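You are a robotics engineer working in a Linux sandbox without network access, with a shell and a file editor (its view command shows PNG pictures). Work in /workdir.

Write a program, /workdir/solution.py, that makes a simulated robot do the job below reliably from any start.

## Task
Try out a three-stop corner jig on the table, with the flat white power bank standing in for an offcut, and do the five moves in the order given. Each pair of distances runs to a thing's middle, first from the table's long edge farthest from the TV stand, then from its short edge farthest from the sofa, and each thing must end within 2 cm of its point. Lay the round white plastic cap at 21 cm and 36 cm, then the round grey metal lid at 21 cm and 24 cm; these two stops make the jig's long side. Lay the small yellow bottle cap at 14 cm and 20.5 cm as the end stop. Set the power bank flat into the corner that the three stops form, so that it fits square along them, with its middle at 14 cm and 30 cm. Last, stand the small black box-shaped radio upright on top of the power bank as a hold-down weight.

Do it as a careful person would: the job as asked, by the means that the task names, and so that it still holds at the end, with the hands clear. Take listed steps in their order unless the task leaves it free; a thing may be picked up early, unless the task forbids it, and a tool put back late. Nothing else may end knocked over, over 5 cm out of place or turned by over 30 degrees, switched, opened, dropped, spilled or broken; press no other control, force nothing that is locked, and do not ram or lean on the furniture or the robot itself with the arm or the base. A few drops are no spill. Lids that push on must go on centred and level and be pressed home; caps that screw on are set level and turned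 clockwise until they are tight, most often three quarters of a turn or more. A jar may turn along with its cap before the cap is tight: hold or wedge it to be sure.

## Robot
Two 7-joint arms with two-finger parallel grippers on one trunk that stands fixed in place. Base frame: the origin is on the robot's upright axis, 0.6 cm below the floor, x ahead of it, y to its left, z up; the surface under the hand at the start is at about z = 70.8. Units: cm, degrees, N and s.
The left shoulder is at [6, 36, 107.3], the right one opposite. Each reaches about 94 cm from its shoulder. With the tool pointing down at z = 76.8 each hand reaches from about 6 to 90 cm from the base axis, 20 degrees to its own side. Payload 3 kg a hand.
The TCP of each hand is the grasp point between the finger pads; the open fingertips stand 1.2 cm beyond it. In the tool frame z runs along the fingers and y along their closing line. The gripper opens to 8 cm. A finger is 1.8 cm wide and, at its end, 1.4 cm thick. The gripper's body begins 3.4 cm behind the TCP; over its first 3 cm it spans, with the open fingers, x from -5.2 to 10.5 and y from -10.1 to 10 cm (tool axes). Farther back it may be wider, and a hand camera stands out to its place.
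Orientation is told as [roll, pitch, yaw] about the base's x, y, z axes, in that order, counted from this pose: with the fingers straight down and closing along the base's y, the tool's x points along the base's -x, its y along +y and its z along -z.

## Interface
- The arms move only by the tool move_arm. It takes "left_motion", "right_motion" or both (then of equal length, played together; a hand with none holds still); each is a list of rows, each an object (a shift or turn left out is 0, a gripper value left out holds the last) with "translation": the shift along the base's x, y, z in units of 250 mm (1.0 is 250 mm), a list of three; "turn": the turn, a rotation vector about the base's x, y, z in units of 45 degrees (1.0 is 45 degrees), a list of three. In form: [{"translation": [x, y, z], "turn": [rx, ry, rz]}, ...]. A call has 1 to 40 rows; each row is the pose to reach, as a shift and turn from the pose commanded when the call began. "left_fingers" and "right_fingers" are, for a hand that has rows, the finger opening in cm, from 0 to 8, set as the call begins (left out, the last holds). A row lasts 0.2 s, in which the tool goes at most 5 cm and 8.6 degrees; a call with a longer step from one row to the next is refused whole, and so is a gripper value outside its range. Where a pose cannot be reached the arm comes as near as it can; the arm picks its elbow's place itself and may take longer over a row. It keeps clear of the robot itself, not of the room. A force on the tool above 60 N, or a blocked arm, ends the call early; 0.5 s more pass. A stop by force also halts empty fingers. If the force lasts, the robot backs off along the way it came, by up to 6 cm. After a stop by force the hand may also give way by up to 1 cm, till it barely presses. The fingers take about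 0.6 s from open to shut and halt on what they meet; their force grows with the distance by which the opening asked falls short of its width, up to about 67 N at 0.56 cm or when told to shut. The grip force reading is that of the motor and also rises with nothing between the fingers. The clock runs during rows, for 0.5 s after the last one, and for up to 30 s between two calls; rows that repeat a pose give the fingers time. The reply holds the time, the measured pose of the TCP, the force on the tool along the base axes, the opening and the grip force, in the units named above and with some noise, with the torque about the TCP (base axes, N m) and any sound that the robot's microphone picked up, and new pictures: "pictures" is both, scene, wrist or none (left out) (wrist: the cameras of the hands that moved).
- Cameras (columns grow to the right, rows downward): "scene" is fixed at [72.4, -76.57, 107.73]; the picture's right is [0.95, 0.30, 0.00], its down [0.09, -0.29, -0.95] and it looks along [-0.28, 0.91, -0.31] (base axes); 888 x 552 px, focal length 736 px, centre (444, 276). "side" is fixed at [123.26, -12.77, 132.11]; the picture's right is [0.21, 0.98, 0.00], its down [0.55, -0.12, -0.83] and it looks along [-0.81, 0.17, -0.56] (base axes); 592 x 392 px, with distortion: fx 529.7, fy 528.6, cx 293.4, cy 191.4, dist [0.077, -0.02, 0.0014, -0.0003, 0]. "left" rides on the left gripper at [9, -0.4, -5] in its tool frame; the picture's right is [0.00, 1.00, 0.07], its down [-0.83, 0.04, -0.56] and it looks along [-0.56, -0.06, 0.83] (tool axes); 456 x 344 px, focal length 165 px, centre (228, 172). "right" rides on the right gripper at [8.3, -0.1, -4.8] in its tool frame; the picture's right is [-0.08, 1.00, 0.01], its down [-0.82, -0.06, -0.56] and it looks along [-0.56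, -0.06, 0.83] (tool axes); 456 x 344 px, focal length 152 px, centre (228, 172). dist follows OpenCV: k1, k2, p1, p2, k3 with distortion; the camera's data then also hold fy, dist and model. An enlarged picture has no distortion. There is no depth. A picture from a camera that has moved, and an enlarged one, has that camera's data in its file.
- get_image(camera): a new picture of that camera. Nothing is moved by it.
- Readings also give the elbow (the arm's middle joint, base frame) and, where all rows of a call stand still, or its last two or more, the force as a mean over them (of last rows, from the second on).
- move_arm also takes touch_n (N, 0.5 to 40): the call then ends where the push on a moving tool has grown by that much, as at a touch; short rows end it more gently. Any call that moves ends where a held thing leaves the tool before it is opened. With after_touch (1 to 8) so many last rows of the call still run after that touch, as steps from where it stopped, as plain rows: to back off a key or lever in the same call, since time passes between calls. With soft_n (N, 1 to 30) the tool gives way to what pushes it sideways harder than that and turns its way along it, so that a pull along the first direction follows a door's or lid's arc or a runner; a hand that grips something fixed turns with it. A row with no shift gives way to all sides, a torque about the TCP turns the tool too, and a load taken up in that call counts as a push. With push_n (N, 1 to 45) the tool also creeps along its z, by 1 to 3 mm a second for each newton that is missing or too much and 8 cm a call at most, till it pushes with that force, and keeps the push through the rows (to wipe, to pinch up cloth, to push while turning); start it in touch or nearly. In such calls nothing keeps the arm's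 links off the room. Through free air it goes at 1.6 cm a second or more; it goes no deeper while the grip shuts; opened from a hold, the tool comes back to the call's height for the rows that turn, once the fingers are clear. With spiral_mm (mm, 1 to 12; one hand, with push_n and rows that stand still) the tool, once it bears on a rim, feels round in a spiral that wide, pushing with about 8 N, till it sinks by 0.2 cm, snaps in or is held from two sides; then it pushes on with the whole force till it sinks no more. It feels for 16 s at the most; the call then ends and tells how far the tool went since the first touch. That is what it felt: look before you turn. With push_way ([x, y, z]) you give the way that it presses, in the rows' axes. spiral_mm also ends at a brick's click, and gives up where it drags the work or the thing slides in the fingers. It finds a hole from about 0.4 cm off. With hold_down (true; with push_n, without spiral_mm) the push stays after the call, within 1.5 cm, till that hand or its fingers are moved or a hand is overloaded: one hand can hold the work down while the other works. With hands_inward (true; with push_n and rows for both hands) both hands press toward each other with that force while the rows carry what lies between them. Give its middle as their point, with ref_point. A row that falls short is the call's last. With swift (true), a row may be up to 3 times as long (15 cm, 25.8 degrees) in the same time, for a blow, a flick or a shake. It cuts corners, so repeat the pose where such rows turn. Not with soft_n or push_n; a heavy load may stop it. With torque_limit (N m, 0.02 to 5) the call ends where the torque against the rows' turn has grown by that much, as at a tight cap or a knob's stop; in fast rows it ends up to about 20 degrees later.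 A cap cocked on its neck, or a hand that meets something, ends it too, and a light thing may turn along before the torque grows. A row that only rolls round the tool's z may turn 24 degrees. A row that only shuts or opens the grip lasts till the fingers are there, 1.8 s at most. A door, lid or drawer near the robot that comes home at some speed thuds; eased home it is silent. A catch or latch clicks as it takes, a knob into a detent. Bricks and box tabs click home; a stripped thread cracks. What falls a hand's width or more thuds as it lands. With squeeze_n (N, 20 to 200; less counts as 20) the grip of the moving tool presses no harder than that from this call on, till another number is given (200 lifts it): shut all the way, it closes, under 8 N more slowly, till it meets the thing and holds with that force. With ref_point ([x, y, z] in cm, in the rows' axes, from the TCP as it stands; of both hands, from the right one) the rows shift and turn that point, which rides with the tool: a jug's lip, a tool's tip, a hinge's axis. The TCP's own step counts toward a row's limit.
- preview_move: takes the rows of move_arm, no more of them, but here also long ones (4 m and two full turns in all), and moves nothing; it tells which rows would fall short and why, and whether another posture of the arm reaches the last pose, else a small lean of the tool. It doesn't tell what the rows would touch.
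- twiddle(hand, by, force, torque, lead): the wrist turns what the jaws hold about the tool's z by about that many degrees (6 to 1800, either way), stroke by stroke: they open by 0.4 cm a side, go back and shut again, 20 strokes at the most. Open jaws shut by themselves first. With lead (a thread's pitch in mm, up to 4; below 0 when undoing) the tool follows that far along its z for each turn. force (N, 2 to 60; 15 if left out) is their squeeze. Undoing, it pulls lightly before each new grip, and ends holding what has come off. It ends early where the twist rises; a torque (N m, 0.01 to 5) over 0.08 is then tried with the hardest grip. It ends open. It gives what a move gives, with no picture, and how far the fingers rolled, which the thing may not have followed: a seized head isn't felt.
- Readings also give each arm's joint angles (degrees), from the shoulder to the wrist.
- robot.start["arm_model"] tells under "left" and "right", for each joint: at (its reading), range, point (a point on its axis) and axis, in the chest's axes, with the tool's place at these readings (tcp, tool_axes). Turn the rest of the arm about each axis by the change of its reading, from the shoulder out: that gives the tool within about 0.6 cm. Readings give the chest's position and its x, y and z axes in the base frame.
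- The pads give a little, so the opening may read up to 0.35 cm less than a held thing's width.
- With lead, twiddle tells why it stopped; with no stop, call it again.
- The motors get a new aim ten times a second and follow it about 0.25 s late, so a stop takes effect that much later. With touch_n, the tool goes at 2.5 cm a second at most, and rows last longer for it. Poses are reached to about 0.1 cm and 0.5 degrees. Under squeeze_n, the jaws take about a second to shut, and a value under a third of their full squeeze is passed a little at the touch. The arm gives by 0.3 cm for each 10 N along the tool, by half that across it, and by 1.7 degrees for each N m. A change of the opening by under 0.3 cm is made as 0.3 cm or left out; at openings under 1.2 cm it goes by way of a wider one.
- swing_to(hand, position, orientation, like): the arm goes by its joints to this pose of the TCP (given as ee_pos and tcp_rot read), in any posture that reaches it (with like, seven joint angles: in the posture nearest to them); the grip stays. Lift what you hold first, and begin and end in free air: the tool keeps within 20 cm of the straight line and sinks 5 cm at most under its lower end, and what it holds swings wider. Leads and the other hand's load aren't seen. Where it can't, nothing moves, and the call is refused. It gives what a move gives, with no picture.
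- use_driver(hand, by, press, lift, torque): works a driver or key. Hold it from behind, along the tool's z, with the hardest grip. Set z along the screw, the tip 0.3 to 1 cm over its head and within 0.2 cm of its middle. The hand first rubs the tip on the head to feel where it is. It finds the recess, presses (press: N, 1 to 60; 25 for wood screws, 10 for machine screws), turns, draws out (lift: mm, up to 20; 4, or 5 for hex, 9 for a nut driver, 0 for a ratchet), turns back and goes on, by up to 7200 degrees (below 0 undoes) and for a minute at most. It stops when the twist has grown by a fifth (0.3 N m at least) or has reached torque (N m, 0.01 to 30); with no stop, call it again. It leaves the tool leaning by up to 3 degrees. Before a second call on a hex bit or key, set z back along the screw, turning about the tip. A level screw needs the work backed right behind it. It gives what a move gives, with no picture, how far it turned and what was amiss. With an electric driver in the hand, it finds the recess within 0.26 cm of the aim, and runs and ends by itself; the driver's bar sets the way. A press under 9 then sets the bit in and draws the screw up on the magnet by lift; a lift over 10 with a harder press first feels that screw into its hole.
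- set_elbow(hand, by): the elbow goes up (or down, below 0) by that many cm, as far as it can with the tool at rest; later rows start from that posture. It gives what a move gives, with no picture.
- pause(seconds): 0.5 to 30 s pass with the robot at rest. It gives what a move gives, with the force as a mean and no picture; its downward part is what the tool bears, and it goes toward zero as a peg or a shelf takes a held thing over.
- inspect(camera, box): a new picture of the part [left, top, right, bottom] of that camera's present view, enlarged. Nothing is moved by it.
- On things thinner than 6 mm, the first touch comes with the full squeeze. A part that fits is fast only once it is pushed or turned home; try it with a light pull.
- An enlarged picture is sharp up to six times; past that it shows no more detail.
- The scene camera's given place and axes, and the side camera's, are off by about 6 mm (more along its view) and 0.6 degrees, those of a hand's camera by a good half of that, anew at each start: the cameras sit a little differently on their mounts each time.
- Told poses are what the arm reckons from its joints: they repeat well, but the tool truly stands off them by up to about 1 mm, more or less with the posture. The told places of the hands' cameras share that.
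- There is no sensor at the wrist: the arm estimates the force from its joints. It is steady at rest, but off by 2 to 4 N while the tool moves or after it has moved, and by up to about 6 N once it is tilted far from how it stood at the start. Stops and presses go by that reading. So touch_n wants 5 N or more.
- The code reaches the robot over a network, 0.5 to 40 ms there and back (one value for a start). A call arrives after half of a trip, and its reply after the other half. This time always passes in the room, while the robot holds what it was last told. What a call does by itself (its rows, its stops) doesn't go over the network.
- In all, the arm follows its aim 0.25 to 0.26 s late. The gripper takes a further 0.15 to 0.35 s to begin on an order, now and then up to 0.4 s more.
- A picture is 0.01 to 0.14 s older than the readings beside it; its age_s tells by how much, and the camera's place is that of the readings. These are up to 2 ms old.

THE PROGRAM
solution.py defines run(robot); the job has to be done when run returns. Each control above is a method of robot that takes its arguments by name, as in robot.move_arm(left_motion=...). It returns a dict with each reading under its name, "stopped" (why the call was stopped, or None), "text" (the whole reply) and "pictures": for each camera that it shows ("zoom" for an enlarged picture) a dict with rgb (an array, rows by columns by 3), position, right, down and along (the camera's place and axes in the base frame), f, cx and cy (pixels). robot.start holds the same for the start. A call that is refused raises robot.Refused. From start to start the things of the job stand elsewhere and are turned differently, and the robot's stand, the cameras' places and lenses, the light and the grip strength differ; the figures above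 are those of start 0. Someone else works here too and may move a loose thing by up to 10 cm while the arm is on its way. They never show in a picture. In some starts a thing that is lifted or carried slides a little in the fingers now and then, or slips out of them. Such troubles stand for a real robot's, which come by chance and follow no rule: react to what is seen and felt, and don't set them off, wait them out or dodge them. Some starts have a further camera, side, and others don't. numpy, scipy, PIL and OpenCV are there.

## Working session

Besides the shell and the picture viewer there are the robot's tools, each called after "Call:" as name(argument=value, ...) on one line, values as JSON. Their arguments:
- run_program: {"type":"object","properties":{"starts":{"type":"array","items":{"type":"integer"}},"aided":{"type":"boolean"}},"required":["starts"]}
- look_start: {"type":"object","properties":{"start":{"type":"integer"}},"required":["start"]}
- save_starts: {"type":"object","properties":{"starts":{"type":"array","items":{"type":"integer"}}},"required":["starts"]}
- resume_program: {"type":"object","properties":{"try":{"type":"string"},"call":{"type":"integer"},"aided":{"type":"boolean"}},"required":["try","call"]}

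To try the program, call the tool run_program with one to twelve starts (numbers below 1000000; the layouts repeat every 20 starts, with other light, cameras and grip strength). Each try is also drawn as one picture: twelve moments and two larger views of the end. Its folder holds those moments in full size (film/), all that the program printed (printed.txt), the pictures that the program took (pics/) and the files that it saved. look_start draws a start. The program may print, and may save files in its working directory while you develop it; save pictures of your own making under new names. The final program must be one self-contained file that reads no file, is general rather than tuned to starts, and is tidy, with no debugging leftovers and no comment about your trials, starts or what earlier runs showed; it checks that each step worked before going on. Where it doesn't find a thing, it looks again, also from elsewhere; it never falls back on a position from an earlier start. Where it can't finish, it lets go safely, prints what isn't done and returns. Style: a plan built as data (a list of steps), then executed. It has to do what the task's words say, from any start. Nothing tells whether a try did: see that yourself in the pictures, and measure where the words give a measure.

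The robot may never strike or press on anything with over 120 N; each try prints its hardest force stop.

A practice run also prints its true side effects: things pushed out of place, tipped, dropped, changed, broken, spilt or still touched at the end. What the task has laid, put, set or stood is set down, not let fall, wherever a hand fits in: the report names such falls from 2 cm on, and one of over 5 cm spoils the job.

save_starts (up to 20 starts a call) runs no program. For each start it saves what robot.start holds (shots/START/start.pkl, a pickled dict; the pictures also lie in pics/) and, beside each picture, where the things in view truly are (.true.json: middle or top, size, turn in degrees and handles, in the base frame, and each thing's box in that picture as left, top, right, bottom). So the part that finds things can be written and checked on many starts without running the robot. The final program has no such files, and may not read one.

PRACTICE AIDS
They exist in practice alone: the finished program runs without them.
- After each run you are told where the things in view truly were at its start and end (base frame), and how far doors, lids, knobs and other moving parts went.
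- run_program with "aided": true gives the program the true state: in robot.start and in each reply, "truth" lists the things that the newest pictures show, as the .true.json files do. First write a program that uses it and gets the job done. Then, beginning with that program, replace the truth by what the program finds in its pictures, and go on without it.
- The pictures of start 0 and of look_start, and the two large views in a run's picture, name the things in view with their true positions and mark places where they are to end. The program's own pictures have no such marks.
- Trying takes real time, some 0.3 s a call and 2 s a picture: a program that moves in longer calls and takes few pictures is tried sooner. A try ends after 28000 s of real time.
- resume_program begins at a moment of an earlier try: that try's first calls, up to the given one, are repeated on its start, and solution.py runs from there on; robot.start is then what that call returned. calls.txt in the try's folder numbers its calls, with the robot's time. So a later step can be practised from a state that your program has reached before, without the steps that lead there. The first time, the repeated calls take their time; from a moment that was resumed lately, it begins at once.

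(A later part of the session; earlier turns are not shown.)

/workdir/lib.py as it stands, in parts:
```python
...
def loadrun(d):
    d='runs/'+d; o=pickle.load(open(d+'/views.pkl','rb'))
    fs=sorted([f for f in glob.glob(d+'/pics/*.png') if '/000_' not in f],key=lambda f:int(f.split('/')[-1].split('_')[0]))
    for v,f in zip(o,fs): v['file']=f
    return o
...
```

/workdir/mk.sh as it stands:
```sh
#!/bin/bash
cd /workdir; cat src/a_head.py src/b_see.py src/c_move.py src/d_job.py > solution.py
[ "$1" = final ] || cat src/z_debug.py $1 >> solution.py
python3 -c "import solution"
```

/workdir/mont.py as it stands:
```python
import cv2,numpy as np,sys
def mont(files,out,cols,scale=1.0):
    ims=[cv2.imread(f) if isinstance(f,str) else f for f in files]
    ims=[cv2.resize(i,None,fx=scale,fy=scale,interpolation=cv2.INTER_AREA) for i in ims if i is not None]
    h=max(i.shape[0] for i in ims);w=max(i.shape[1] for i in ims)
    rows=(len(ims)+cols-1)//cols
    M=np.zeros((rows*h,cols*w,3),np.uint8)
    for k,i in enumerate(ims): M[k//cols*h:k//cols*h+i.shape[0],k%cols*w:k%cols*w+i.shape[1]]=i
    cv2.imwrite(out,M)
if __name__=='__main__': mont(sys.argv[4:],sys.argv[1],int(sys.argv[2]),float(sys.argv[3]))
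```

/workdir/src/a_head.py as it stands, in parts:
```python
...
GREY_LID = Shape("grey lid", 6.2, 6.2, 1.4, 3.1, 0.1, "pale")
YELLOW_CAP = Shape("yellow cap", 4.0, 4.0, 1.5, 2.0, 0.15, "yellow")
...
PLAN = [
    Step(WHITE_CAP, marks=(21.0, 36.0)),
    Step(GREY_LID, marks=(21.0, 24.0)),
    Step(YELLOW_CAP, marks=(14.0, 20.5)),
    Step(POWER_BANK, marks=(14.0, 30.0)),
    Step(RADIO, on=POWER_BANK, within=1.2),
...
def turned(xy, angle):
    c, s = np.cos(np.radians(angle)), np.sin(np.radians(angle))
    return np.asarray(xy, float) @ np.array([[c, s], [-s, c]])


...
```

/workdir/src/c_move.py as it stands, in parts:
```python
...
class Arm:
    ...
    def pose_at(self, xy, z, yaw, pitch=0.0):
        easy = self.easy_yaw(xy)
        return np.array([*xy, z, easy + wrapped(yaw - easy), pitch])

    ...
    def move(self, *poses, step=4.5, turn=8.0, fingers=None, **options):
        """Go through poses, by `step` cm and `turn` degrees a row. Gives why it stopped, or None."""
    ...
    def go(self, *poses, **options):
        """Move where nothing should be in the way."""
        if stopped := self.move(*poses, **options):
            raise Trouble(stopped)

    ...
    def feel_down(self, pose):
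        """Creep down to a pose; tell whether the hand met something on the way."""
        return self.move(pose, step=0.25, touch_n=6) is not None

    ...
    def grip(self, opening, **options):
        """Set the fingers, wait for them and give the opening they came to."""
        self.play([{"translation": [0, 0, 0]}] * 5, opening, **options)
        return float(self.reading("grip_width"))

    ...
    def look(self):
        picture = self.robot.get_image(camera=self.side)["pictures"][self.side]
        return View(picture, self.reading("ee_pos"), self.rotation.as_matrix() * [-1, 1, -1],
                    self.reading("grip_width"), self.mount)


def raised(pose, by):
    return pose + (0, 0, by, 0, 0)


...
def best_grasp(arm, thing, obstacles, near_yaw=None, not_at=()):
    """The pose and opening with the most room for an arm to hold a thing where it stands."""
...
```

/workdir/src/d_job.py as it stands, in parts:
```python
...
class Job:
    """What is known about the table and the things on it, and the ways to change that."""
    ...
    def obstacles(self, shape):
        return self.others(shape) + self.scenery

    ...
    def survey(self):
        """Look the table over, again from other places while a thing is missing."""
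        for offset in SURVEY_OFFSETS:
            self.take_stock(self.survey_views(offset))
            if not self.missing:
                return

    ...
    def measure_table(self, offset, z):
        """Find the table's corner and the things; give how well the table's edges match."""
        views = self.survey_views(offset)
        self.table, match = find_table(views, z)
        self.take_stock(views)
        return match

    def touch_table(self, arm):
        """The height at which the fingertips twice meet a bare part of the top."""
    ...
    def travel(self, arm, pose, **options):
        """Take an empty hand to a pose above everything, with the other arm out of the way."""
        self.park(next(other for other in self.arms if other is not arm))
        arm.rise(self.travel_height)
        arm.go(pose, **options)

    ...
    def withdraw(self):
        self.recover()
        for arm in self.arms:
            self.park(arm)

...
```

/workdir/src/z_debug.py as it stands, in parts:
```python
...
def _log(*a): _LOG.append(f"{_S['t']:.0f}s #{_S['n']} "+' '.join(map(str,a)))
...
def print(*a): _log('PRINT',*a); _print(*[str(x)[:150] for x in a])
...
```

```bash
cd /workdir && n=$(grep -n "carry ( right <yellow" runs/008_start4/log.txt | head -1 | cut -d: -f1); tail -n +$n runs/008_start4/log.txt | grep -vE "102\. .*\{\}|glass|best_grasp" | cut -c1-170 | head -60
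```

```text
162s #100 >> carry ( right <yellow cap [ 45.97 -38.1 ] z69.83 y84.5>)
164s #101   move right [ 49.47 -16.31  86.83  82.5    0.  ] {'fingers': 5.8} err [-0.04  0.02  0.01  0.4   0.2 ] F [-0.7 -1.9 -2. ] w 5.83 0.1 
164s #102 search (yellow cap (v36)) -> (<yellow cap [ 49.47 -16.56] z69.83 y0.0> 1.14)
164s #102 refine () -> (<yellow cap [ 49.46 -16.3 ] z69.83 y0.0> 0.90)
172s #104   move right [ 49.46 -16.3   73.33  82.5    0.  ] {'step': 0.4, 'touch_n': 8} err [-0.03 -0.04 -0.04 -0.1  -0.3 ] F [-2.5 -2.8  1. ] w 5.83 0.0 
172s #105 refine () -> (<yellow cap [ 49.26 -21.24] z69.83 y0.0> 0.21)
172s #105 refine () -> (<yellow cap [ 49.55 -21.22] z69.83 y0.0> 0.22)
172s #105 refine () -> (<yellow cap [ 49.6  -21.23] z69.83 y0.0> 0.23)
172s #105 refine () -> (<yellow cap [ 48.26 -19.93] z69.83 y0.0> 0.24)
172s #105 refine () -> (<yellow cap [ 48.76 -18.06] z69.83 y0.0> 0.27)
172s #105 refine () -> (<yellow cap [ 49.03 -17.3 ] z69.83 y0.0> 0.39)
172s #105 refine () -> (<yellow cap [ 49.46 -16.27] z69.83 y0.0> 0.83)
172s #105 refine () -> (<yellow cap [ 49.46 -16.28] z69.83 y0.0> 0.84)
172s #105 refine () -> (<yellow cap [ 49.47 -16.29] z69.83 y0.0> 0.83)
172s #105 refine () -> (<yellow cap [ 49.76 -14.5 ] z69.83 y0.0> 0.46)
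172s #105 refine () -> (<yellow cap [ 49.77 -14.5 ] z69.83 y0.0> 0.46)
172s #105 refine () -> (<yellow cap [ 49.54 -14.18] z69.83 y0.0> 0.28)
172s #105 refine () -> (<yellow cap [ 48.99 -11.26] z69.83 y0.0> 0.19)
172s #105 refine () -> (<yellow cap [ 49.12 -10.99] z69.83 y0.0> 0.20)
172s #105 refine () -> (<yellow cap [ 49.81 -10.42] z69.83 y0.0> 0.28)
172s #105 offset_in_jaws (right <yellow cap [ 49.46 -16.3 ] z69.83 y0.0>) -> [ 0.06 -0.02]
174s #106   move right [ 49.46 -16.3   71.23  82.5    0.  ] {'step': 0.4, 'touch_n': 8} err [-0.05  0.04  0.05 -0.1   0.  ] F [-1.7 -0.9 -1.3] w 5.83 0.2 
177s #107 grip (right 0) -> 3.97
177s #107 route 19 max lift 1.4 [[15, 43], [9, 33], [13, 23]]
182s #108    TRUE yellow [46.0, -38.0, 71.9] -80.0 1
182s #108   move right [ 45.97 -38.1   72.63  52.5    0.  ] {'step': 2} err [ 0.05 -0.05 -0.05  0.   -0.2 ] F [-0.6 -1.4 -3. ] w 3.97 16.6 
184s #109    TRUE yellow [46.0, -38.0, 70.6] -80.0 1
184s #109   move right [ 45.97 -38.1   70.43  52.5    0.  ] {'step': 0.25, 'touch_n': 6} err [ 0.02 -0.04  0.89  0.1  -0.2 ] F [ 1.6 -1.6 -2.1] w 3.97 17.0 stopped in row
186s #110    TRUE yellow [46.5, -38.4, 70.7] -80.0 5
186s #110 grip (right 5.17) -> 5.19
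188s #111    TRUE yellow [46.5, -38.3, 86.1] -80.0 4
188s #111   move right [ 45.99 -38.14  86.83  52.6    0.  ] {'step': 3} err [-0.01  0.08 -0.01 -0.1   0.3 ] F [-0.6 -1.7 -2.8] w 5.19 0.1 
188s #112 search (yellow cap (v38)) -> (<yellow cap [ 46.47 -36.85] z69.83 y0.0> 0.00)
188s #112 refine () -> (<yellow cap [ 46.96 -37.44] z69.83 y0.0> 0.19)
188s #112 PRINT Placing the yellow cap: the yellow cap isn't where it was thought to be
188s #112 >> recover ()
188s #112 >> survey ()
190s #113    TRUE yellow [59.8, -12.6, 101.3] -131.0 21
192s #115    TRUE yellow [40.2, -10.6, 101.3] -133.0 3
194s #117    TRUE yellow [38.0, -38.5, 101.3] -133.0 2
196s #119    TRUE yellow [57.9, -42.6, 101.2] -131.0 21
198s #121    TRUE yellow [33.1, -52.5, 101.3] -133.0 1
206s #129 search (radio (v39 v40 v41 v42 v43 v44 v45 v46)) -> (<radio [52.25  6.5 ] z69.83 y-74.0> 0.86)
206s #129 refine () -> (<radio [52.21  6.52] z69.83 y-73.4> 0.81)
206s #129 refine () -> (<radio [52.21  6.48] z69.83 y-73.4> 0.81)
206s #129 search (yellow cap (v39 v40 v41 v42 v43 v44 v45 v46)) -> (<yellow cap [ 78.75 -17.75] z69.83 y0.0> 0.24)
206s #129 refine () -> (<yellow cap [ 46.39 -37.44] z69.83 y84.5> 0.15)
206s #129 refine () -> (<yellow cap [ 79.06 -18.45] z69.83 y0.0> 0.22)
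206s #129 search (power bank (v39 v40 v41 v42 v43 v44 v45 v46)) -> (<power bank [61.5 21. ] z69.83 y82.0> 0.68)
206s #129 refine () -> (<power bank [61.61 20.98] z69.83 y80.1> 0.79)
206s #129 refine () -> (<power bank [61.69 21.05] z69.83 y80.2> 0.78)
206s #129 search (white cap (v39 v40 v41 v42 v43 v44 v45 v46)) -> (<white cap [ 54.5  -23.25] z69.83 y0.0> 0.63)
206s #129 refine () -> (<white cap [ 54.43 -23.42] z69.83 y0.0> 0.73)
206s #129 refine () -> (<white cap [ 54.44 -23.42] z69.83 y0.0> 0.73)
206s #129 search (grey lid (v39 v40 v41 v42 v43 v44 v45 v46)) -> (<grey lid [ 53.25 -35.25] z69.83 y0.0> 0.49)
206s #129 refine () -> (<grey lid [ 53.25 -35.24] z69.83 y0.0> 0.71)
206s #129 refine () -> (<grey lid [ 53.24 -35.23] z69.83 y0.0> 0.71)
217s #131    TRUE yellow [63.9, -4.6, 95.3] -131.0 21
217s #131   move right [64. -4. 96.  0. 20.] {} err [ 0.07 -0.03  0.04  0.1  -0.1 ] F [-0.4 -2.  -3. ] w 5.19 0.2 
219s #133    TRUE yellow [44.0, -2.6, 95.2] -133.0 1
```

View /workdir/runs/008_start4/film.png

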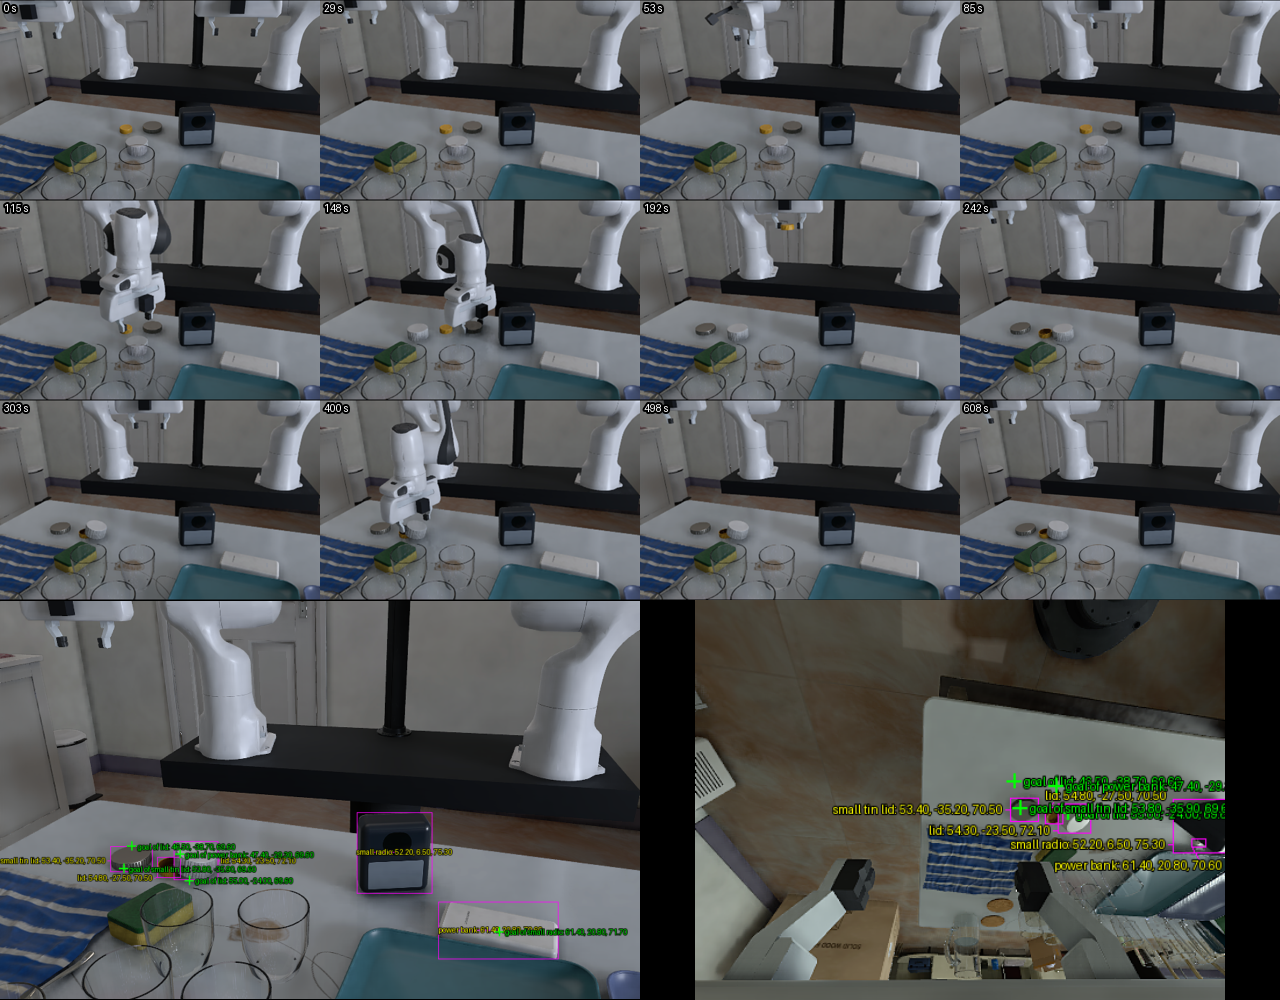

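```bash
cd /workdir && for s in 19 22 17; do echo == $s; grep -vE "refine|best_grasp|search" runs/008_start$s/log.txt | grep -B11 "isn't where" | cut -c1-170; done; echo; for s in 26 22 0 8 17; do echo == $s; grep -vE "refine|best_grasp|search" runs/008_start$s/log.txt | grep -B7 "come to rest" | cut -c1-130; done
```

```text
== 19
174s #106   move right [ 45.67 -19.23  72.2   37.5    0.  ] {'step': 0.4, 'touch_n': 8} err [-0.   -0.04  0.04 -0.    0.3 ] F [-3.3 -1.8 -0.5] w 5.85 0.2 
176s #107 grip (right 0) -> 3.96
176s #107 route 16 max lift 1.4 [[14, 43], [13, 31]]
181s #108    TRUE yellow [43.6, -41.4, 72.8] -41.0 1
181s #108   move right [ 43.52 -41.47  73.6   37.5    0.  ] {'step': 2} err [-0.03  0.01 -0.02 -0.1  -0.2 ] F [-1.  -0.3  1.4] w 3.96 18.9 
183s #109    TRUE yellow [43.6, -41.4, 71.5] -41.0 0
183s #109   move right [ 43.52 -41.47  71.4   37.5    0.  ] {'step': 0.25, 'touch_n': 6} err [ 0.04  0.08  0.86 -0.   -0.1 ] F [ 0.3 -0.1  1.6] w 3.96 18.9 stopped in row
184s #110    TRUE yellow [43.3, -40.9, 71.7] -41.0 4
184s #110 grip (right 5.16) -> 5.14
186s #111    TRUE yellow [43.3, -41.0, 87.2] -40.0 5
186s #111   move right [ 43.55 -41.39  87.8   37.5    0.  ] {'step': 3} err [-0.02 -0.09  0.03  0.2   0.1 ] F [-2.1 -1.2  0.1] w 5.14 0.0 
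186s #112 PRINT Placing the yellow cap: the yellow cap isn't where it was thought to be
== 22
206s #125 grip (right 0) -> 6.05
206s #125 route 25 max lift 1.4 [[9, 50], [5, 39], [11, 30], [21, 24]]
211s #126    TRUE small tin lid [53.0, -28.2, 72.3] -102.0 1
212s #127    TRUE small tin lid [58.0, -31.4, 72.4] -102.0 1
212s #127   move right [ 57.99 -31.4   73.05  52.5    0.  ] {'step': 2} err [-0.04 -0.03  0.07 -0.   -0.2 ] F [-1.4 -1.8  0.8] w 6.05 18.7 
215s #128    TRUE small tin lid [58.0, -31.3, 71.0] -102.0 1
215s #128   move right [ 57.99 -31.4   70.85  52.5    0.  ] {'step': 0.25, 'touch_n': 6} err [ 0.02  0.03  0.78  0.   -0.1 ] F [-1.4 -0.5  0.6] w 6.05 18.7 stopped in row
217s #129    TRUE small tin lid [57.6, -31.0, 71.0] -101.0 1
217s #129 grip (right 7.25) -> 7.24
218s #130    TRUE small tin lid [57.6, -31.0, 86.5] -101.0 1
218s #130   move right [ 58.01 -31.38  87.25  52.5    0.  ] {'step': 3} err [-0.03 -0.04 -0.01  0.    0.3 ] F [-1.  -1.9  0.2] w 7.24 0.1 
218s #131 PRINT Placing the grey lid: the grey lid isn't where it was thought to be
== 17
232s #137    TRUE small tin lid [58.8, -32.0, 71.4] -133.0 0
232s #137 grip (right 0) -> 6.06
232s #137 route 2 max lift 1.4 [[21, 24]]
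233s #138    TRUE small tin lid [58.5, -32.2, 72.9] -133.0 1
233s #138   move right [ 58.68 -32.17  73.56  22.5    0.  ] {'step': 2} err [ 0.01  0.04  0.09  0.1  -0.3 ] F [ 0.7  0.  -0.6] w 6.06 17.7 
235s #139    TRUE small tin lid [58.5, -32.3, 71.4] -133.0 0
235s #139   move right [ 58.68 -32.17  71.36  22.5    0.  ] {'step': 0.25, 'touch_n': 6} err [ 0.02  0.03  0.79  0.1  -0.1 ] F [-0.2 -0.4  1.1] w 6.06 17.7 stopped in row
237s #140    TRUE small tin lid [58.7, -32.8, 71.6] -133.0 4
237s #140 grip (right 7.26) -> 7.25
239s #141    TRUE small tin lid [58.7, -32.8, 87.2] -133.0 3
239s #141   move right [ 58.64 -32.21  87.76  22.6    0.  ] {'step': 3} err [ 0.05  0.05  0.04  0.   -0.2 ] F [-1.  -0.9  0. ] w 7.25 0.0 
239s #142 PRINT Placing the grey lid: the grey lid isn't where it was thought to be

== 26
290s #165 grip (left 0) -> 5.01
290s #165 route 37 max lift 1.4 [[15, 92], [15, 81], [15, 70], [14, 60], [14, 49]]
296s #166    TRUE small radio [48.6, 14.1, 75.4] -39.0 0
299s #167    TRUE small radio [48.0, -7.4, 75.4] -90.0 0
299s #167   move left [ 48.05  -7.43  79.94 -90.01   0.  ] {'step': 2} err [-0.09  0.02  0.03 -0.09  0.  ] F [-0.7  1.6  0.5] w 5.
300s #168   move left [ 48.05  -7.43  77.74 -90.01   0.  ] {'step': 0.25, 'touch_n': 6} err [-0.08  0.    2.23  0.01  0.  ] F [ 0.
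301s #169   move left [ 48.05  -7.43  77.74 -90.01   0.  ] {'step': 0.25, 'touch_n': 6} err [-0.07  0.    2.23  0.01 -0.1 ] F [-0.
301s #169 PRINT Placing the radio: the load doesn't come to rest at the height it should
== 22
348s #197 grip (left 0) -> 5.02
348s #197 route 33 max lift 1.4 [[20, 80], [19, 71], [17, 62], [16, 53], [14, 43]]
353s #198    TRUE small radio [52.7, 1.7, 75.7] -29.0 0
356s #199    TRUE small radio [50.7, -12.3, 75.7] -84.0 0
356s #199   move left [ 50.56 -12.11  80.25 -88.82   0.  ] {'step': 2} err [ 0.06  0.05  0.16 -0.08 -0.2 ] F [0.9 3.9 6.1] w 5.13 
358s #200   move left [ 50.56 -12.11  78.05 -88.82   0.  ] {'step': 0.25, 'touch_n': 6} err [ 0.08  0.02  2.35 -0.18 -0.2 ] F [0. 
359s #201   move left [ 50.56 -12.11  78.05 -88.82   0.  ] {'step': 0.25, 'touch_n': 6} err [ 0.02  0.01  2.34 -0.08 -0.1 ] F [ 0.
359s #201 PRINT Placing the radio: the load doesn't come to rest at the height it should
== 0
420s #231 grip (right 0) -> 4.99
420s #231 route 22 max lift 1.4 [[10, 74], [11, 62], [13, 51]]
425s #232    TRUE small radio [55.4, -8.9, 76.3] 89.0 0
426s #233    TRUE small radio [55.4, -10.2, 76.3] 89.0 0
426s #233   move right [ 55.43 -11.8   80.82  87.22   0.  ] {'step': 2} err [-0.04  0.14  0.11  0.38 -0.1 ] F [0.4 2.4 5.2] w 5.05
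426s #234   move right [ 55.43 -11.8   78.62  87.22   0.  ] {'step': 0.25, 'touch_n': 6} err [-0.04  0.05  2.3   0.48  0.  ] F [-1
428s #235   move right [ 55.43 -11.8   78.62  87.22   0.  ] {'step': 0.25, 'touch_n': 6} err [-0.02  0.03  2.3   0.38  0.  ] F [-1
428s #235 PRINT Placing the radio: the load doesn't come to rest at the height it should
== 8
337s #192 grip (right 0) -> 5.00
337s #192 route 32 max lift 1.4 [[8, 84], [9, 74], [11, 63], [13, 53]]
342s #193    TRUE small radio [46.5, 1.7, 75.7] -131.0 0
345s #194    TRUE small radio [48.6, -13.1, 75.7] -95.0 0
345s #194   move right [ 48.58 -12.73  80.2   87.7    0.  ] {'step': 2} err [ 0.09 -0.08  0.06  0.    0.  ] F [-1.7  1.3  3.3] w 5
346s #195   move right [ 48.58 -12.73  78.    87.7    0.  ] {'step': 0.25, 'touch_n': 6} err [ 0.08 -0.12  2.26  0.1   0.  ] F [-1
347s #196   move right [ 48.58 -12.73  78.    87.7    0.  ] {'step': 0.25, 'touch_n': 6} err [ 0.07 -0.01  2.26  0.   -0.1 ] F [-0
347s #196 PRINT Placing the radio: the load doesn't come to rest at the height it should
== 17
447s #255 grip (right 0) -> 4.99
447s #255 route 28 max lift 1.4 [[6, 83], [8, 71], [11, 60], [13, 48]]
452s #256    TRUE small radio [50.5, -0.7, 76.2] 91.0 0
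454s #257    TRUE small radio [52.2, -11.0, 76.2] 90.0 0
454s #257   move right [ 52.23 -12.59  80.76  88.36   0.  ] {'step': 2} err [-0.06 -0.    0.08 -0.06  0.1 ] F [-1.  -0.6  9.5] w 5
455s #258   move right [ 52.23 -12.59  78.56  88.36   0.  ] {'step': 0.25, 'touch_n': 6} err [-0.07 -0.09  2.28 -0.06  0.2 ] F [ 0
456s #259   move right [ 52.23 -12.59  78.56  88.36   0.  ] {'step': 0.25, 'touch_n': 6} err [ 0.04 -0.    2.27 -0.06  0.1 ] F [-0
456s #259 PRINT Placing the radio: the load doesn't come to rest at the height it should
```

```bash
cd /workdir && cat > t1.py <<'EOF'
from lib import *
o=loadrun('008_start4')
ims=[cv2.resize(cv2.imread(o[i]['file'])[150:300,120:340],None,fx=3,fy=3,interpolation=cv2.INTER_CUBIC) for i in (37,38,40,47)]
mont(ims,'v/a.png',2)
EOF
python3 t1.py
```

```text
(no output)
```

View /workdir/v/a.png

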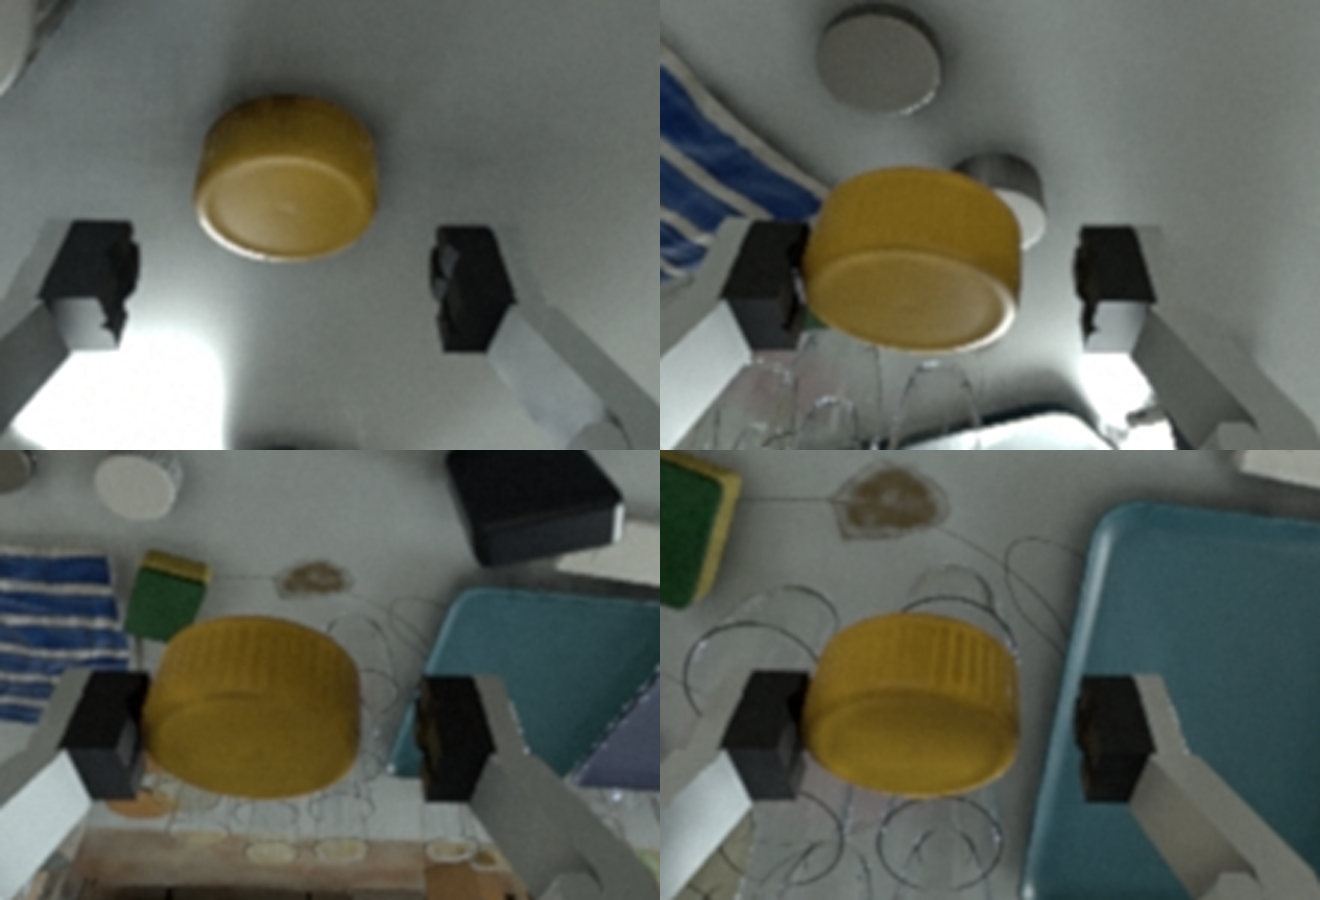

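```bash
cd /workdir && cat > extra.py <<'EOF'

def _tr(n): return np.array(_T[n]['centre'])
def _run(robot):
    job=Job(robot,PLAN); arm=job.arms[0]; rng=np.random.default_rng(int(abs(robot.start['left_ee_pos'][0])*100))
    job.measure_table(0,70.5); z=job.touch_table(arm); job.table=replace(job.table,z=z); job.survey()
    for n,shape in (('yellow',YELLOW_CAP),('small tin lid',GREY_LID)):
        pose,op=best_grasp(arm,job.things[shape],job.obstacles(shape)); home=pose[:2].copy()
        job.travel(arm,raised(pose,16),fingers=op); arm.look(); z0=_tr(n)[2]
        for rep in range(4):
          for h,press in product((0.05,0.2,0.45,0.7),(1,0)):
            p=arm.pose_at(_tr(n)[:2]+rng.normal(0,0.07,2),z+1.2+h,pose[3]+rng.uniform(-10,10))
            arm.go(raised(p,2.0),fingers=op); arm.go(p,step=0.7)
            w=arm.grip(0,squeeze_n=20)
            q=arm.pose_at(home,p[2],p[3])
            s=arm.move(raised(p,1.2),raised(q,1.2),step=2)
            if press: arm.feel_down(raised(q,-0.8))
            else: arm.move(raised(q,0.1),step=0.5)
            a=_tr(n); zz=arm.pose[2]-p[2]; arm.grip(w+1.2); b=_tr(n)
            arm.move(raised(q,1.6)); c=_tr(n)
            stuck=c[2]>z0+0.5
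            _log('EXP',n[:6].strip(),h,press,'w',w,'dz',round(zz,2),'moved',round(np.linalg.norm((b-a)[:2]),1),'stuck',int(stuck),'slip' if s else '')
            k=0
            while _tr(n)[2]>z0+0.5 and k<9:
                how=['open','pitch','regrip'][(k+rep)%3]; k+=1
                if how=='open': arm.move(q); arm.grip(8)
                if how=='pitch': arm.move(q+(0,0,0.25,0,0),q+(0,0,0.25,0,16),q+(0,0,0.25,0,0))
                if how=='regrip': arm.move(q); arm.grip(0); arm.grip(w+1.2)
                arm.move(raised(q,1.6)); _log('FIX',how,'ok',int(_tr(n)[2]<z0+0.5))
            if k==9 or _T[n]['tilt']>20: return
EOF
./mk.sh extra.py
```

```text
(no output)
```

Call:
run_program(starts=[4,19], aided=true)

```text
start 4: the program ran to its end; ended at 778 s after 504 calls; force stops 0; side effects: the hand isn't clear of tin small/cap; picture: runs/009_start4/film.png
truly, at the start (base frame, cm): lid middle [59.4, -9.4, 71.3], turned -44.0 degrees; table top [81.4, 0.2, 69.8], turned -95.0 degrees; small tin lid middle [46.5, -8.1, 70.5], turned -52.0 degrees; lid middle [49.5, -16.2, 70.5], turned -50.0 degrees; power bank middle [61.4, 20.8, 70.6], turned -10.0 degrees; small radio middle [52.2, 6.5, 75.3], turned 107.0 degrees; sponge middle [68.3, -23.2, 71.4]; dish cloth middle [76.2, -44.5, 69.9], its own corners [[58.9, -58.5, 69.9], [89.1, -61.6, 69.9], [92.8, -31.4, 69.9], [62.7, -28.3, 69.9]], 100% lying open; dimpled glass middle [73.5, -4.7, 74.1], turned -133.0 degrees; dimpled glass middle [75.3, -15.4, 74.1], turned -90.0 degrees; teaspoon middle [82.2, -28.4, 70.5], turned -6.0 degrees
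truly, at the end (base frame, cm): lid middle [59.4, -9.4, 71.3], turned -44.0 degrees; table top [81.4, 0.2, 69.8], turned -95.0 degrees; small tin lid middle [46.6, -8.2, 70.5], turned -50.0 degrees; lid middle [49.6, -16.1, 70.5], turned -45.0 degrees; power bank middle [61.4, 20.8, 70.6], turned -10.0 degrees; small radio middle [52.2, 6.5, 75.3], turned 107.0 degrees; sponge middle [68.3, -23.2, 71.4]; dimpled glass middle [73.5, -4.7, 74.1], turned -133.0 degrees; dimpled glass middle [75.3, -15.4, 74.1], turned -90.0 degrees; dimpled glass middle [86.5, -14.9, 74.1], turned -80.0 degrees; dimpled glass middle [86.9, -4.9, 74.1], turned -155.0 degrees; teaspoon middle [82.2, -28.4, 70.5], turned -6.0 degrees

start 19: the program ran to its end; ended at 790 s after 513 calls; force stops 0; side effects: the hand isn't clear of tin small/cap; picture: runs/009_start19/film.png
truly, at the start (base frame, cm): lid middle [56.0, -15.3, 72.3], turned -74.0 degrees; table top [79.5, -3.9, 70.8], turned -96.0 degrees; small tin lid middle [44.8, -10.4, 71.5], turned -47.0 degrees; lid middle [45.7, -19.1, 71.5], turned -41.0 degrees; power bank middle [52.4, 5.0, 71.6], turned -26.0 degrees; small radio middle [37.9, 0.7, 76.3], turned -141.0 degrees; sponge middle [66.0, -27.0, 72.4]; dimpled glass middle [71.1, -6.6, 75.0], turned -109.0 degrees; dish cloth middle [73.5, -48.4, 70.8], its own corners [[56.0, -62.1, 70.8], [86.0, -65.7, 70.9], [90.3, -35.6, 70.8], [60.2, -32.0, 70.8]], 100% lying open; dimpled glass middle [72.2, -18.0, 75.0], turned -65.0 degrees; teaspoon middle [79.7, -32.4, 71.5], turned -7.0 degrees
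truly, at the end (base frame, cm): lid middle [56.0, -15.3, 72.3], turned -74.0 degrees; table top [79.5, -3.9, 70.8], turned -96.0 degrees; small tin lid middle [44.9, -9.8, 71.5], turned -43.0 degrees; lid middle [46.0, -18.8, 71.5], turned -42.0 degrees; power bank middle [52.4, 5.0, 71.6], turned -26.0 degrees; small radio middle [37.9, 0.7, 76.3], turned -141.0 degrees; dimpled glass middle [71.1, -6.6, 75.0], turned -109.0 degrees; sponge middle [66.0, -27.0, 72.4]; dimpled glass middle [72.2, -18.0, 75.0], turned -65.0 degrees; dimpled glass middle [82.8, -20.6, 75.0], turned -88.0 degrees; dimpled glass middle [84.9, -9.1, 75.0], turned -156.0 degrees; teaspoon middle [79.7, -32.4, 71.5], turned -7.0 degrees; tray middle [83.3, 11.7, 71.8], turned -97.0 degrees
```

```bash
cd /workdir && cat > t4.py <<'EOF'
import glob,sys,collections
R=collections.defaultdict(list)
for f in sorted(glob.glob(sys.argv[1]+'/log.txt')):
    for l in open(f):
        p=l.split()
        if len(p)>2 and p[2]=='EXP': k=tuple(p[3:6]); R[k].append(f"{p[11]}{'S' if p[13]=='1' else ''}")
        if len(p)>2 and p[2]=='FIX': R[k].append(f"[{p[3]}:{p[5]}]")
for k,v in sorted(R.items()): print(*k,':',*v)
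EOF
python3 t4.py 'runs/009*'; grep -h EXP runs/009_start4/log.txt | sed -n '1,8p;33,40p'; for d in runs/00[568]*; do grep -E -B3 "grip \(right (5\.[12]|7\.[23])" $d/log.txt | grep -E "TRUE|grip|touch_n" | awk -v d=$d '/touch_n/{y=$0; sub(/\] \{.*/,"",y); n=split(y,a," "); yaw=a[n-1]; m=""} /TRUE/{m=$NF"!"} /grip/{printf "%s/%s/%s ", $NF, yaw, m} END{print d}'; done
```

```text
small 0.05 0 : 0.0 0.0 0.0 0.1 0.1 0.0 0.1 0.1
small 0.05 1 : 0.0 0.0 0.1 0.0 0.1 0.0 0.0 0.0
small 0.2 0 : 0.0 0.0 0.0 0.5S [open:0] [pitch:1] 0.1 0.0 0.1 0.0
small 0.2 1 : 0.0 0.1 0.1 0.0 0.0 0.0 0.5 0.0
small 0.45 0 : 0.1 0.0 0.5 0.5S [open:1] 0.1 0.0 0.0 0.1
small 0.45 1 : 0.1 0.1 0.1 0.6S [open:1] 0.1 0.1 0.0 0.0
small 0.7 0 : 0.0 0.0 0.0 0.0 0.6 0.0 0.0 0.1
small 0.7 1 : 0.0 0.0 0.1 0.1 0.0 0.0 0.0 0.1
yellow 0.05 0 : 0.0 0.0 0.0 0.0 0.1 0.1 0.4 0.5S [open:1]
yellow 0.05 1 : 0.0 0.0 0.0 0.6S [open:0] [pitch:1] 0.1 0.5S [pitch:1] 0.4 0.0
yellow 0.2 0 : 0.0 0.0 0.0 0.0 0.0 0.0 0.1 0.0
yellow 0.2 1 : 0.0 0.1 0.0 0.1 0.0 0.1 0.0 0.0
yellow 0.45 0 : 0.0 0.1 0.0 0.1 0.1 0.0 0.1 0.0
yellow 0.45 1 : 0.1 0.1 0.0 0.0 0.0 0.0 0.0 0.1
yellow 0.7 0 : 0.1 0.0 0.1 0.1 0.0 0.1 0.2 0.1
yellow 0.7 1 : 0.0 0.0 0.0 0.1 0.0 0.6S [pitch:1] 0.0 0.0
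88s #53 EXP yellow 0.05 1 w 4.01 dz -0.01 moved 0.1 stuck 0 
99s #60 EXP yellow 0.05 0 w 4.01 dz 0.07 moved 0.1 stuck 0 
110s #67 EXP yellow 0.2 1 w 4.01 dz -0.01 moved 0.0 stuck 0 
120s #74 EXP yellow 0.2 0 w 4.01 dz 0.06 moved 0.0 stuck 0 
131s #81 EXP yellow 0.45 1 w 4.01 dz 0.04 moved 0.0 stuck 0 
142s #88 EXP yellow 0.45 0 w 3.97 dz 0.1 moved 0.1 stuck 0 
153s #95 EXP yellow 0.7 1 w 3.97 dz 0.01 moved 0.0 stuck 0 
164s #102 EXP yellow 0.7 0 w 3.97 dz 0.11 moved 0.0 stuck 0 
447s #287 EXP small 0.05 1 w 6.14 dz -0.03 moved 0.1 stuck 0 
457s #294 EXP small 0.05 0 w 6.06 dz 0.08 moved 0.1 stuck 0 
468s #301 EXP small 0.2 1 w 6.12 dz 0.0 moved 0.0 stuck 0 
478s #308 EXP small 0.2 0 w 6.08 dz 0.1 moved 0.1 stuck 0 
489s #315 EXP small 0.45 1 w 6.12 dz 0.07 moved 0.1 stuck 0 
499s #322 EXP small 0.45 0 w 6.16 dz 0.08 moved 0.1 stuck 0 
510s #329 EXP small 0.7 1 w 6.06 dz -0.05 moved 0.0 stuck 0 
521s #336 EXP small 0.7 0 w 6.06 dz 0.07 moved 0.6 stuck 0 
7.32/22.5/0! 5.18/37.5/ runs/005_start0
7.35/60./ 5.20/22.5/ runs/005_start10
7.40/37.5/ 7.33/90./ 5.14/37.5/ runs/005_start19
7.28/7.5/ 7.28/67.5/ 5.18/60./ runs/005_start3
7.26/75./ 7.33/60./ 5.19/52.5/ runs/005_start4
7.25/60./0! 5.14/-7.5/0! runs/006_start11
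7.36/22.5/ 7.30/67.5/ 5.18/15./ runs/006_start12
7.27/22.5/ 7.25/60./0! 5.21/52.5/ runs/006_start13
7.34/60./ 5.21/52.5/ runs/006_start14
7.25/37.5/ 7.30/52.5/ 5.17/37.5/ runs/006_start15
7.36/60./ 5.16/52.5/ runs/006_start16
7.36/120./ 7.34/60./ 5.15/7.5/ runs/006_start18
7.39/45./0! 7.26/52.5/ 5.19/45./ runs/006_start21
7.32/45./ 5.21/-7.5/ runs/006_start22
7.32/52.5/ 5.20/60./ runs/006_start25
7.39/15./ 7.33/30./ 5.16/7.5/0! 5.20/7.5/ runs/006_start26
7.27/82.5/ 7.32/60./ 5.16/60./ runs/006_start27
7.25/52.5/0! 7.32/22.5/ 5.18/37.5/ runs/008_start0
7.36/22.5/ 7.33/30./0! 7.25/22.5/4! 7.36/60./ 5.17/15./ runs/008_start17
7.40/37.5/ 7.33/90./ 5.14/37.5/4! 5.18/-7.5/0! runs/008_start19
7.24/52.5/1! 7.34/37.5/ 5.21/0./ runs/008_start22
7.39/15./ 7.35/30./ 5.18/7.5/ runs/008_start26
7.30/7.5/ 7.28/67.5/ 5.14/0./0! runs/008_start3
7.26/75./ 7.33/60./ 5.19/52.5/5! 7.39/74.9/16! 7.32/37.5/ runs/008_start4
7.36/45./ 7.32/52.5/0! 5.20/37.5/ runs/008_start8
```

```bash
cd /workdir && cat > extra.py <<'EOF'

def _tr(n): return np.array(_T[n]['centre'])
def _run(robot):
    job=Job(robot,PLAN); arm=job.arms[0]; rng=np.random.default_rng(int(abs(robot.start['left_ee_pos'][0])*100))
    job.measure_table(0,70.5); z=job.touch_table(arm); job.table=replace(job.table,z=z); job.survey()
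    for n,shape in (('yellow',YELLOW_CAP),('small tin lid',GREY_LID)):
        pose,op=best_grasp(arm,job.things[shape],job.obstacles(shape)); home=pose[:2].copy()
        job.travel(arm,raised(pose,16),fingers=op); arm.look(); z0=_tr(n)[2]; again=False
        for rep in range(10):
          if not again: rel=pose[3]+rng.uniform(-12,12)-_T[n]['yaw']
          again=False
          for mode,dx,pitch in (('base',0,0),('off',0.5,0),('pitch',0,-15),('wiggle',0,0)):
            yaw=rel+_T[n]['yaw']; o=turned((dx,0),yaw)
            p=arm.pose_at(_tr(n)[:2]+o+rng.normal(0,0.07,2),z+1.4+0.15*(pitch!=0),yaw,pitch)
            arm.go(raised(p,2.0),fingers=op); arm.go(p,step=0.7)
            w=arm.grip(0,squeeze_n=20)
            q=arm.pose_at(home+o,p[2],p[3],pitch)
            s=arm.move(raised(p,1.2),raised(q,1.2),step=2)
            arm.feel_down(raised(q,-0.8))
            a=_tr(n); zz=arm.pose[2]-p[2]
            if mode=='wiggle':
                arm.grip(w+0.5); zz=np.linalg.norm((_tr(n)-a)[:2]); arm.move(q+(0,0,0.2,0,15),q+(0,0,0.2,0,-15),q+(0,0,0.2,0,0))
            arm.grip(w+1.2); b=_tr(n)
            arm.move(raised(q,1.6)); c=_tr(n)
            stuck=c[2]>z0+0.5; again|=np.linalg.norm((b-a)[:2])>0.3
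            _log('EXP',n[:6].strip(),mode,0,'w',w,'dz',round(zz,2),'moved',str(round(np.linalg.norm((b-a)[:2]),1))+'*'*int(mode=='wiggle' and zz>0.16),'stuck',int(stuck),'slip' if s else '')
            k=0
            while _tr(n)[2]>z0+0.5 and k<9:
                k+=1; arm.move(q+(0,0,0.2,0,0),q+(0,0,0.2,0,15),q+(0,0,0.2,0,-15),q+(0,0,0.2,0,0))
                arm.move(raised(q,1.6)); _log('FIX','pitch','ok',int(_tr(n)[2]<z0+0.5))
            if k==9 or _T[n]['tilt']>20: return
    job.withdraw()
EOF
./mk.sh extra.py
```

```text
(no output)
```

Call:
run_program(starts=[25,13,18,10], aided=true)

```text
start 25: the program ran to its end; ended at 1069 s after 651 calls; force stops 1, the hardest at 60 N; side effects: none; picture: runs/010_start25/film.png
truly, at the start (base frame, cm): lid middle [64.3, -4.0, 71.5], turned -148.0 degrees; table top [85.6, 9.3, 70.0], turned -91.0 degrees; small tin lid middle [49.6, -0.3, 70.7], turned -134.0 degrees; lid middle [55.7, -9.2, 70.7], turned -140.0 degrees; power bank middle [62.2, 15.0, 70.8], turned 1.0 degrees; small radio middle [52.0, 46.8, 75.5], turned 70.0 degrees; dimpled glass middle [76.2, 5.0, 74.2], turned -139.0 degrees; sponge middle [74.1, -13.9, 71.6]; tray middle [87.9, 25.1, 71.0], turned -91.0 degrees; dimpled glass middle [87.6, 5.0, 74.2], turned -123.0 degrees; dimpled glass middle [80.5, -4.6, 74.2], turned -77.0 degrees; dish cloth middle [84.1, -35.7, 70.1], its own corners [[68.0, -51.0, 70.1], [98.3, -51.6, 70.1], [99.5, -21.3, 70.1], [69.3, -20.6, 70.1]], 100% lying open; tray middle [88.2, 51.9, 71.0], turned -91.0 degrees
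truly, at the end (base frame, cm): lid middle [64.3, -4.0, 71.5], turned -148.0 degrees; table top [85.6, 9.3, 70.0], turned -91.0 degrees; small tin lid middle [49.6, -0.4, 70.7], turned -134.0 degrees; lid middle [55.8, -9.0, 70.7], turned -138.0 degrees; power bank middle [62.2, 15.0, 70.8], turned 1.0 degrees; small radio middle [52.0, 46.8, 75.5], turned 70.0 degrees

start 13: the program ran to its end; ended at 1084 s after 661 calls; force stops 0; side effects: none; picture: runs/010_start13/film.png
truly, at the start (base frame, cm): lid middle [64.0, -0.5, 72.3], turned -108.0 degrees; table top [86.4, 13.4, 70.8], turned -86.0 degrees; small tin lid middle [51.0, -0.3, 71.5], turned -67.0 degrees; lid middle [55.7, -8.3, 71.5], turned -41.0 degrees; power bank middle [45.9, 29.6, 71.6], turned 6.0 degrees; small radio middle [62.8, 34.1, 76.3], turned -97.0 degrees; dimpled glass middle [80.5, 8.2, 75.0], turned -95.0 degrees; tray middle [87.4, 29.4, 71.8], turned -87.0 degrees; dimpled glass middle [83.3, -1.8, 75.0], turned -71.0 degrees; sponge middle [75.3, -7.8, 72.4]; dimpled glass middle [92.6, 9.3, 75.0], turned -146.0 degrees; dish cloth middle [88.3, -31.5, 70.8], its own corners [[73.5, -48.0, 70.8], [103.7, -46.3, 70.9], [102.6, -15.9, 70.8], [72.4, -17.6, 70.8]], 100% lying open
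truly, at the end (base frame, cm): lid middle [64.0, -0.5, 72.3], turned -108.0 degrees; table top [86.4, 13.4, 70.8], turned -86.0 degrees; small tin lid middle [51.0, -0.7, 71.5], turned -55.0 degrees; lid middle [55.7, -8.4, 71.5], turned -36.0 degrees; power bank middle [45.9, 29.6, 71.6], turned 6.0 degrees; small radio middle [62.8, 34.1, 76.3], turned -97.0 degrees

start 18: the program ran to its end; ended at 1049 s after 659 calls; force stops 0; side effects: none; picture: runs/010_start18/film.png
truly, at the start (base frame, cm): lid middle [55.3, 3.4, 71.2], turned -144.0 degrees; table top [77.1, 16.9, 69.7], turned -85.0 degrees; small tin lid middle [43.5, 2.2, 70.4], turned -29.0 degrees; lid middle [48.0, -6.2, 70.5], turned -122.0 degrees; power bank middle [48.5, 14.8, 70.5], turned 11.0 degrees; small radio middle [41.2, 51.3, 75.2], turned -121.0 degrees; sponge middle [68.5, -8.4, 71.3]; dimpled glass middle [71.8, 12.1, 74.0], turned -89.0 degrees; dish cloth middle [80.1, -27.9, 69.8], its own corners [[65.6, -44.8, 69.8], [95.8, -42.4, 69.8], [94.0, -12.1, 69.8], [63.8, -14.4, 69.8]], 100% lying open; dimpled glass middle [70.7, 1.6, 74.0], turned -79.0 degrees; teaspoon middle [83.0, -11.0, 70.4], turned 4.0 degrees; dimpled glass middle [83.2, 0.9, 74.0], turned -52.0 degrees; tray middle [77.9, 32.9, 70.8], turned -85.0 degrees; dimpled glass middle [83.5, 12.9, 74.0], turned -145.0 degrees; dimpled glass middle [93.5, -3.8, 74.0], turned -120.0 degrees
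truly, at the end (base frame, cm): lid middle [55.3, 3.4, 71.2], turned -144.0 degrees; table top [77.1, 16.9, 69.7], turned -85.0 degrees; small tin lid middle [43.4, 1.8, 70.4], turned -29.0 degrees; lid middle [47.8, -6.6, 70.5], turned -118.0 degrees; power bank middle [48.5, 14.8, 70.5], turned 11.0 degrees; small radio middle [41.2, 51.3, 75.2], turned -121.0 degrees

start 10: the program ran to its end; ended at 1076 s after 652 calls; force stops 0; side effects: none; picture: runs/010_start10/film.png
truly, at the start (base frame, cm): lid middle [60.3, 4.0, 70.8], turned -139.0 degrees; table top [79.5, 18.9, 69.3], turned -83.0 degrees; small tin lid middle [45.0, 5.5, 70.0], turned -56.0 degrees; lid middle [50.0, -4.8, 70.1], turned -40.0 degrees; power bank middle [52.1, 27.5, 70.1], turned -12.0 degrees; small radio middle [35.6, 41.6, 74.8], turned -31.0 degrees; sponge middle [71.7, -6.7, 70.9]; dimpled glass middle [72.8, 14.2, 73.6], turned -73.0 degrees; dish cloth middle [83.9, -25.9, 69.4], its own corners [[69.9, -43.1, 69.4], [100.0, -39.8, 69.4], [97.3, -9.6, 69.4], [67.2, -12.9, 69.4]], 100% lying open; dimpled glass middle [76.4, 3.4, 73.6], turned -63.0 degrees; teaspoon middle [86.3, -8.8, 70.0], turned 6.0 degrees; tray middle [79.8, 34.9, 70.4], turned -84.0 degrees
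truly, at the end (base frame, cm): lid middle [60.3, 4.0, 70.8], turned -139.0 degrees; table top [79.5, 18.9, 69.3], turned -83.0 degrees; small tin lid middle [44.9, 5.4, 70.0], turned -54.0 degrees; lid middle [49.7, -4.9, 70.1], turned -40.0 degrees; power bank middle [52.1, 27.5, 70.1], turned -12.0 degrees; small radio middle [35.6, 41.6, 74.8], turned -31.0 degrees
```

```bash
cd /workdir; python3 t4.py 'runs/010*' | sed 's/0\.0/./g; s/0\.1/,/g'
```

```text
small base 0 : , . . 0.4 . . . . 0.6 . . , 0.5S [pitch:1] , . , . 0.5S [pitch:1] . 0.5 , . . , , . . . 0.2 . . . 0.5 0.6 . 0.5 , . 0.3 .
small off 0 : . , . , . 0.4 , , . . . . . 0.6S [pitch:1] 0.5S [pitch:1] . 0.5 . 0.6 0.6 . 0.5S [pitch:1] , . . . . . 0.4S [pitch:1] . . . . 0.6 . . , . . .
small pitch 0 : , . . , . 0.6 . 0.4 . . . . 0.6 . . . . 0.5 , . . , , , , . . . 0.5 0.5 . . . . . . , , , .
small wiggle 0 : . . , . . . . ,* . . , .* ,* . ,* . . , . ,* . , , , . . . , ,* .* . , , . . . . . , .
yellow base 0 : . . . . , . . . . . . . . , . . , . 0.5S [pitch:1] . 0.6S [pitch:1] . . . . . . , 0.6S [pitch:1] . , . . . . . . . . ,
yellow off 0 : . . . . . . . . . , . 0.5 . . . . . . . . . . , . , , . , , , . . . , , . , . . ,
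yellow pitch 0 : . . . . . . . . . . . . . , . . . . . , . . , . . . . . , , , , . . , . . . . .
yellow wiggle 0 : . . . , . . . . . , , . . , . . . , . . , , , . , . , , . , . . . ,* , . . . . .
```

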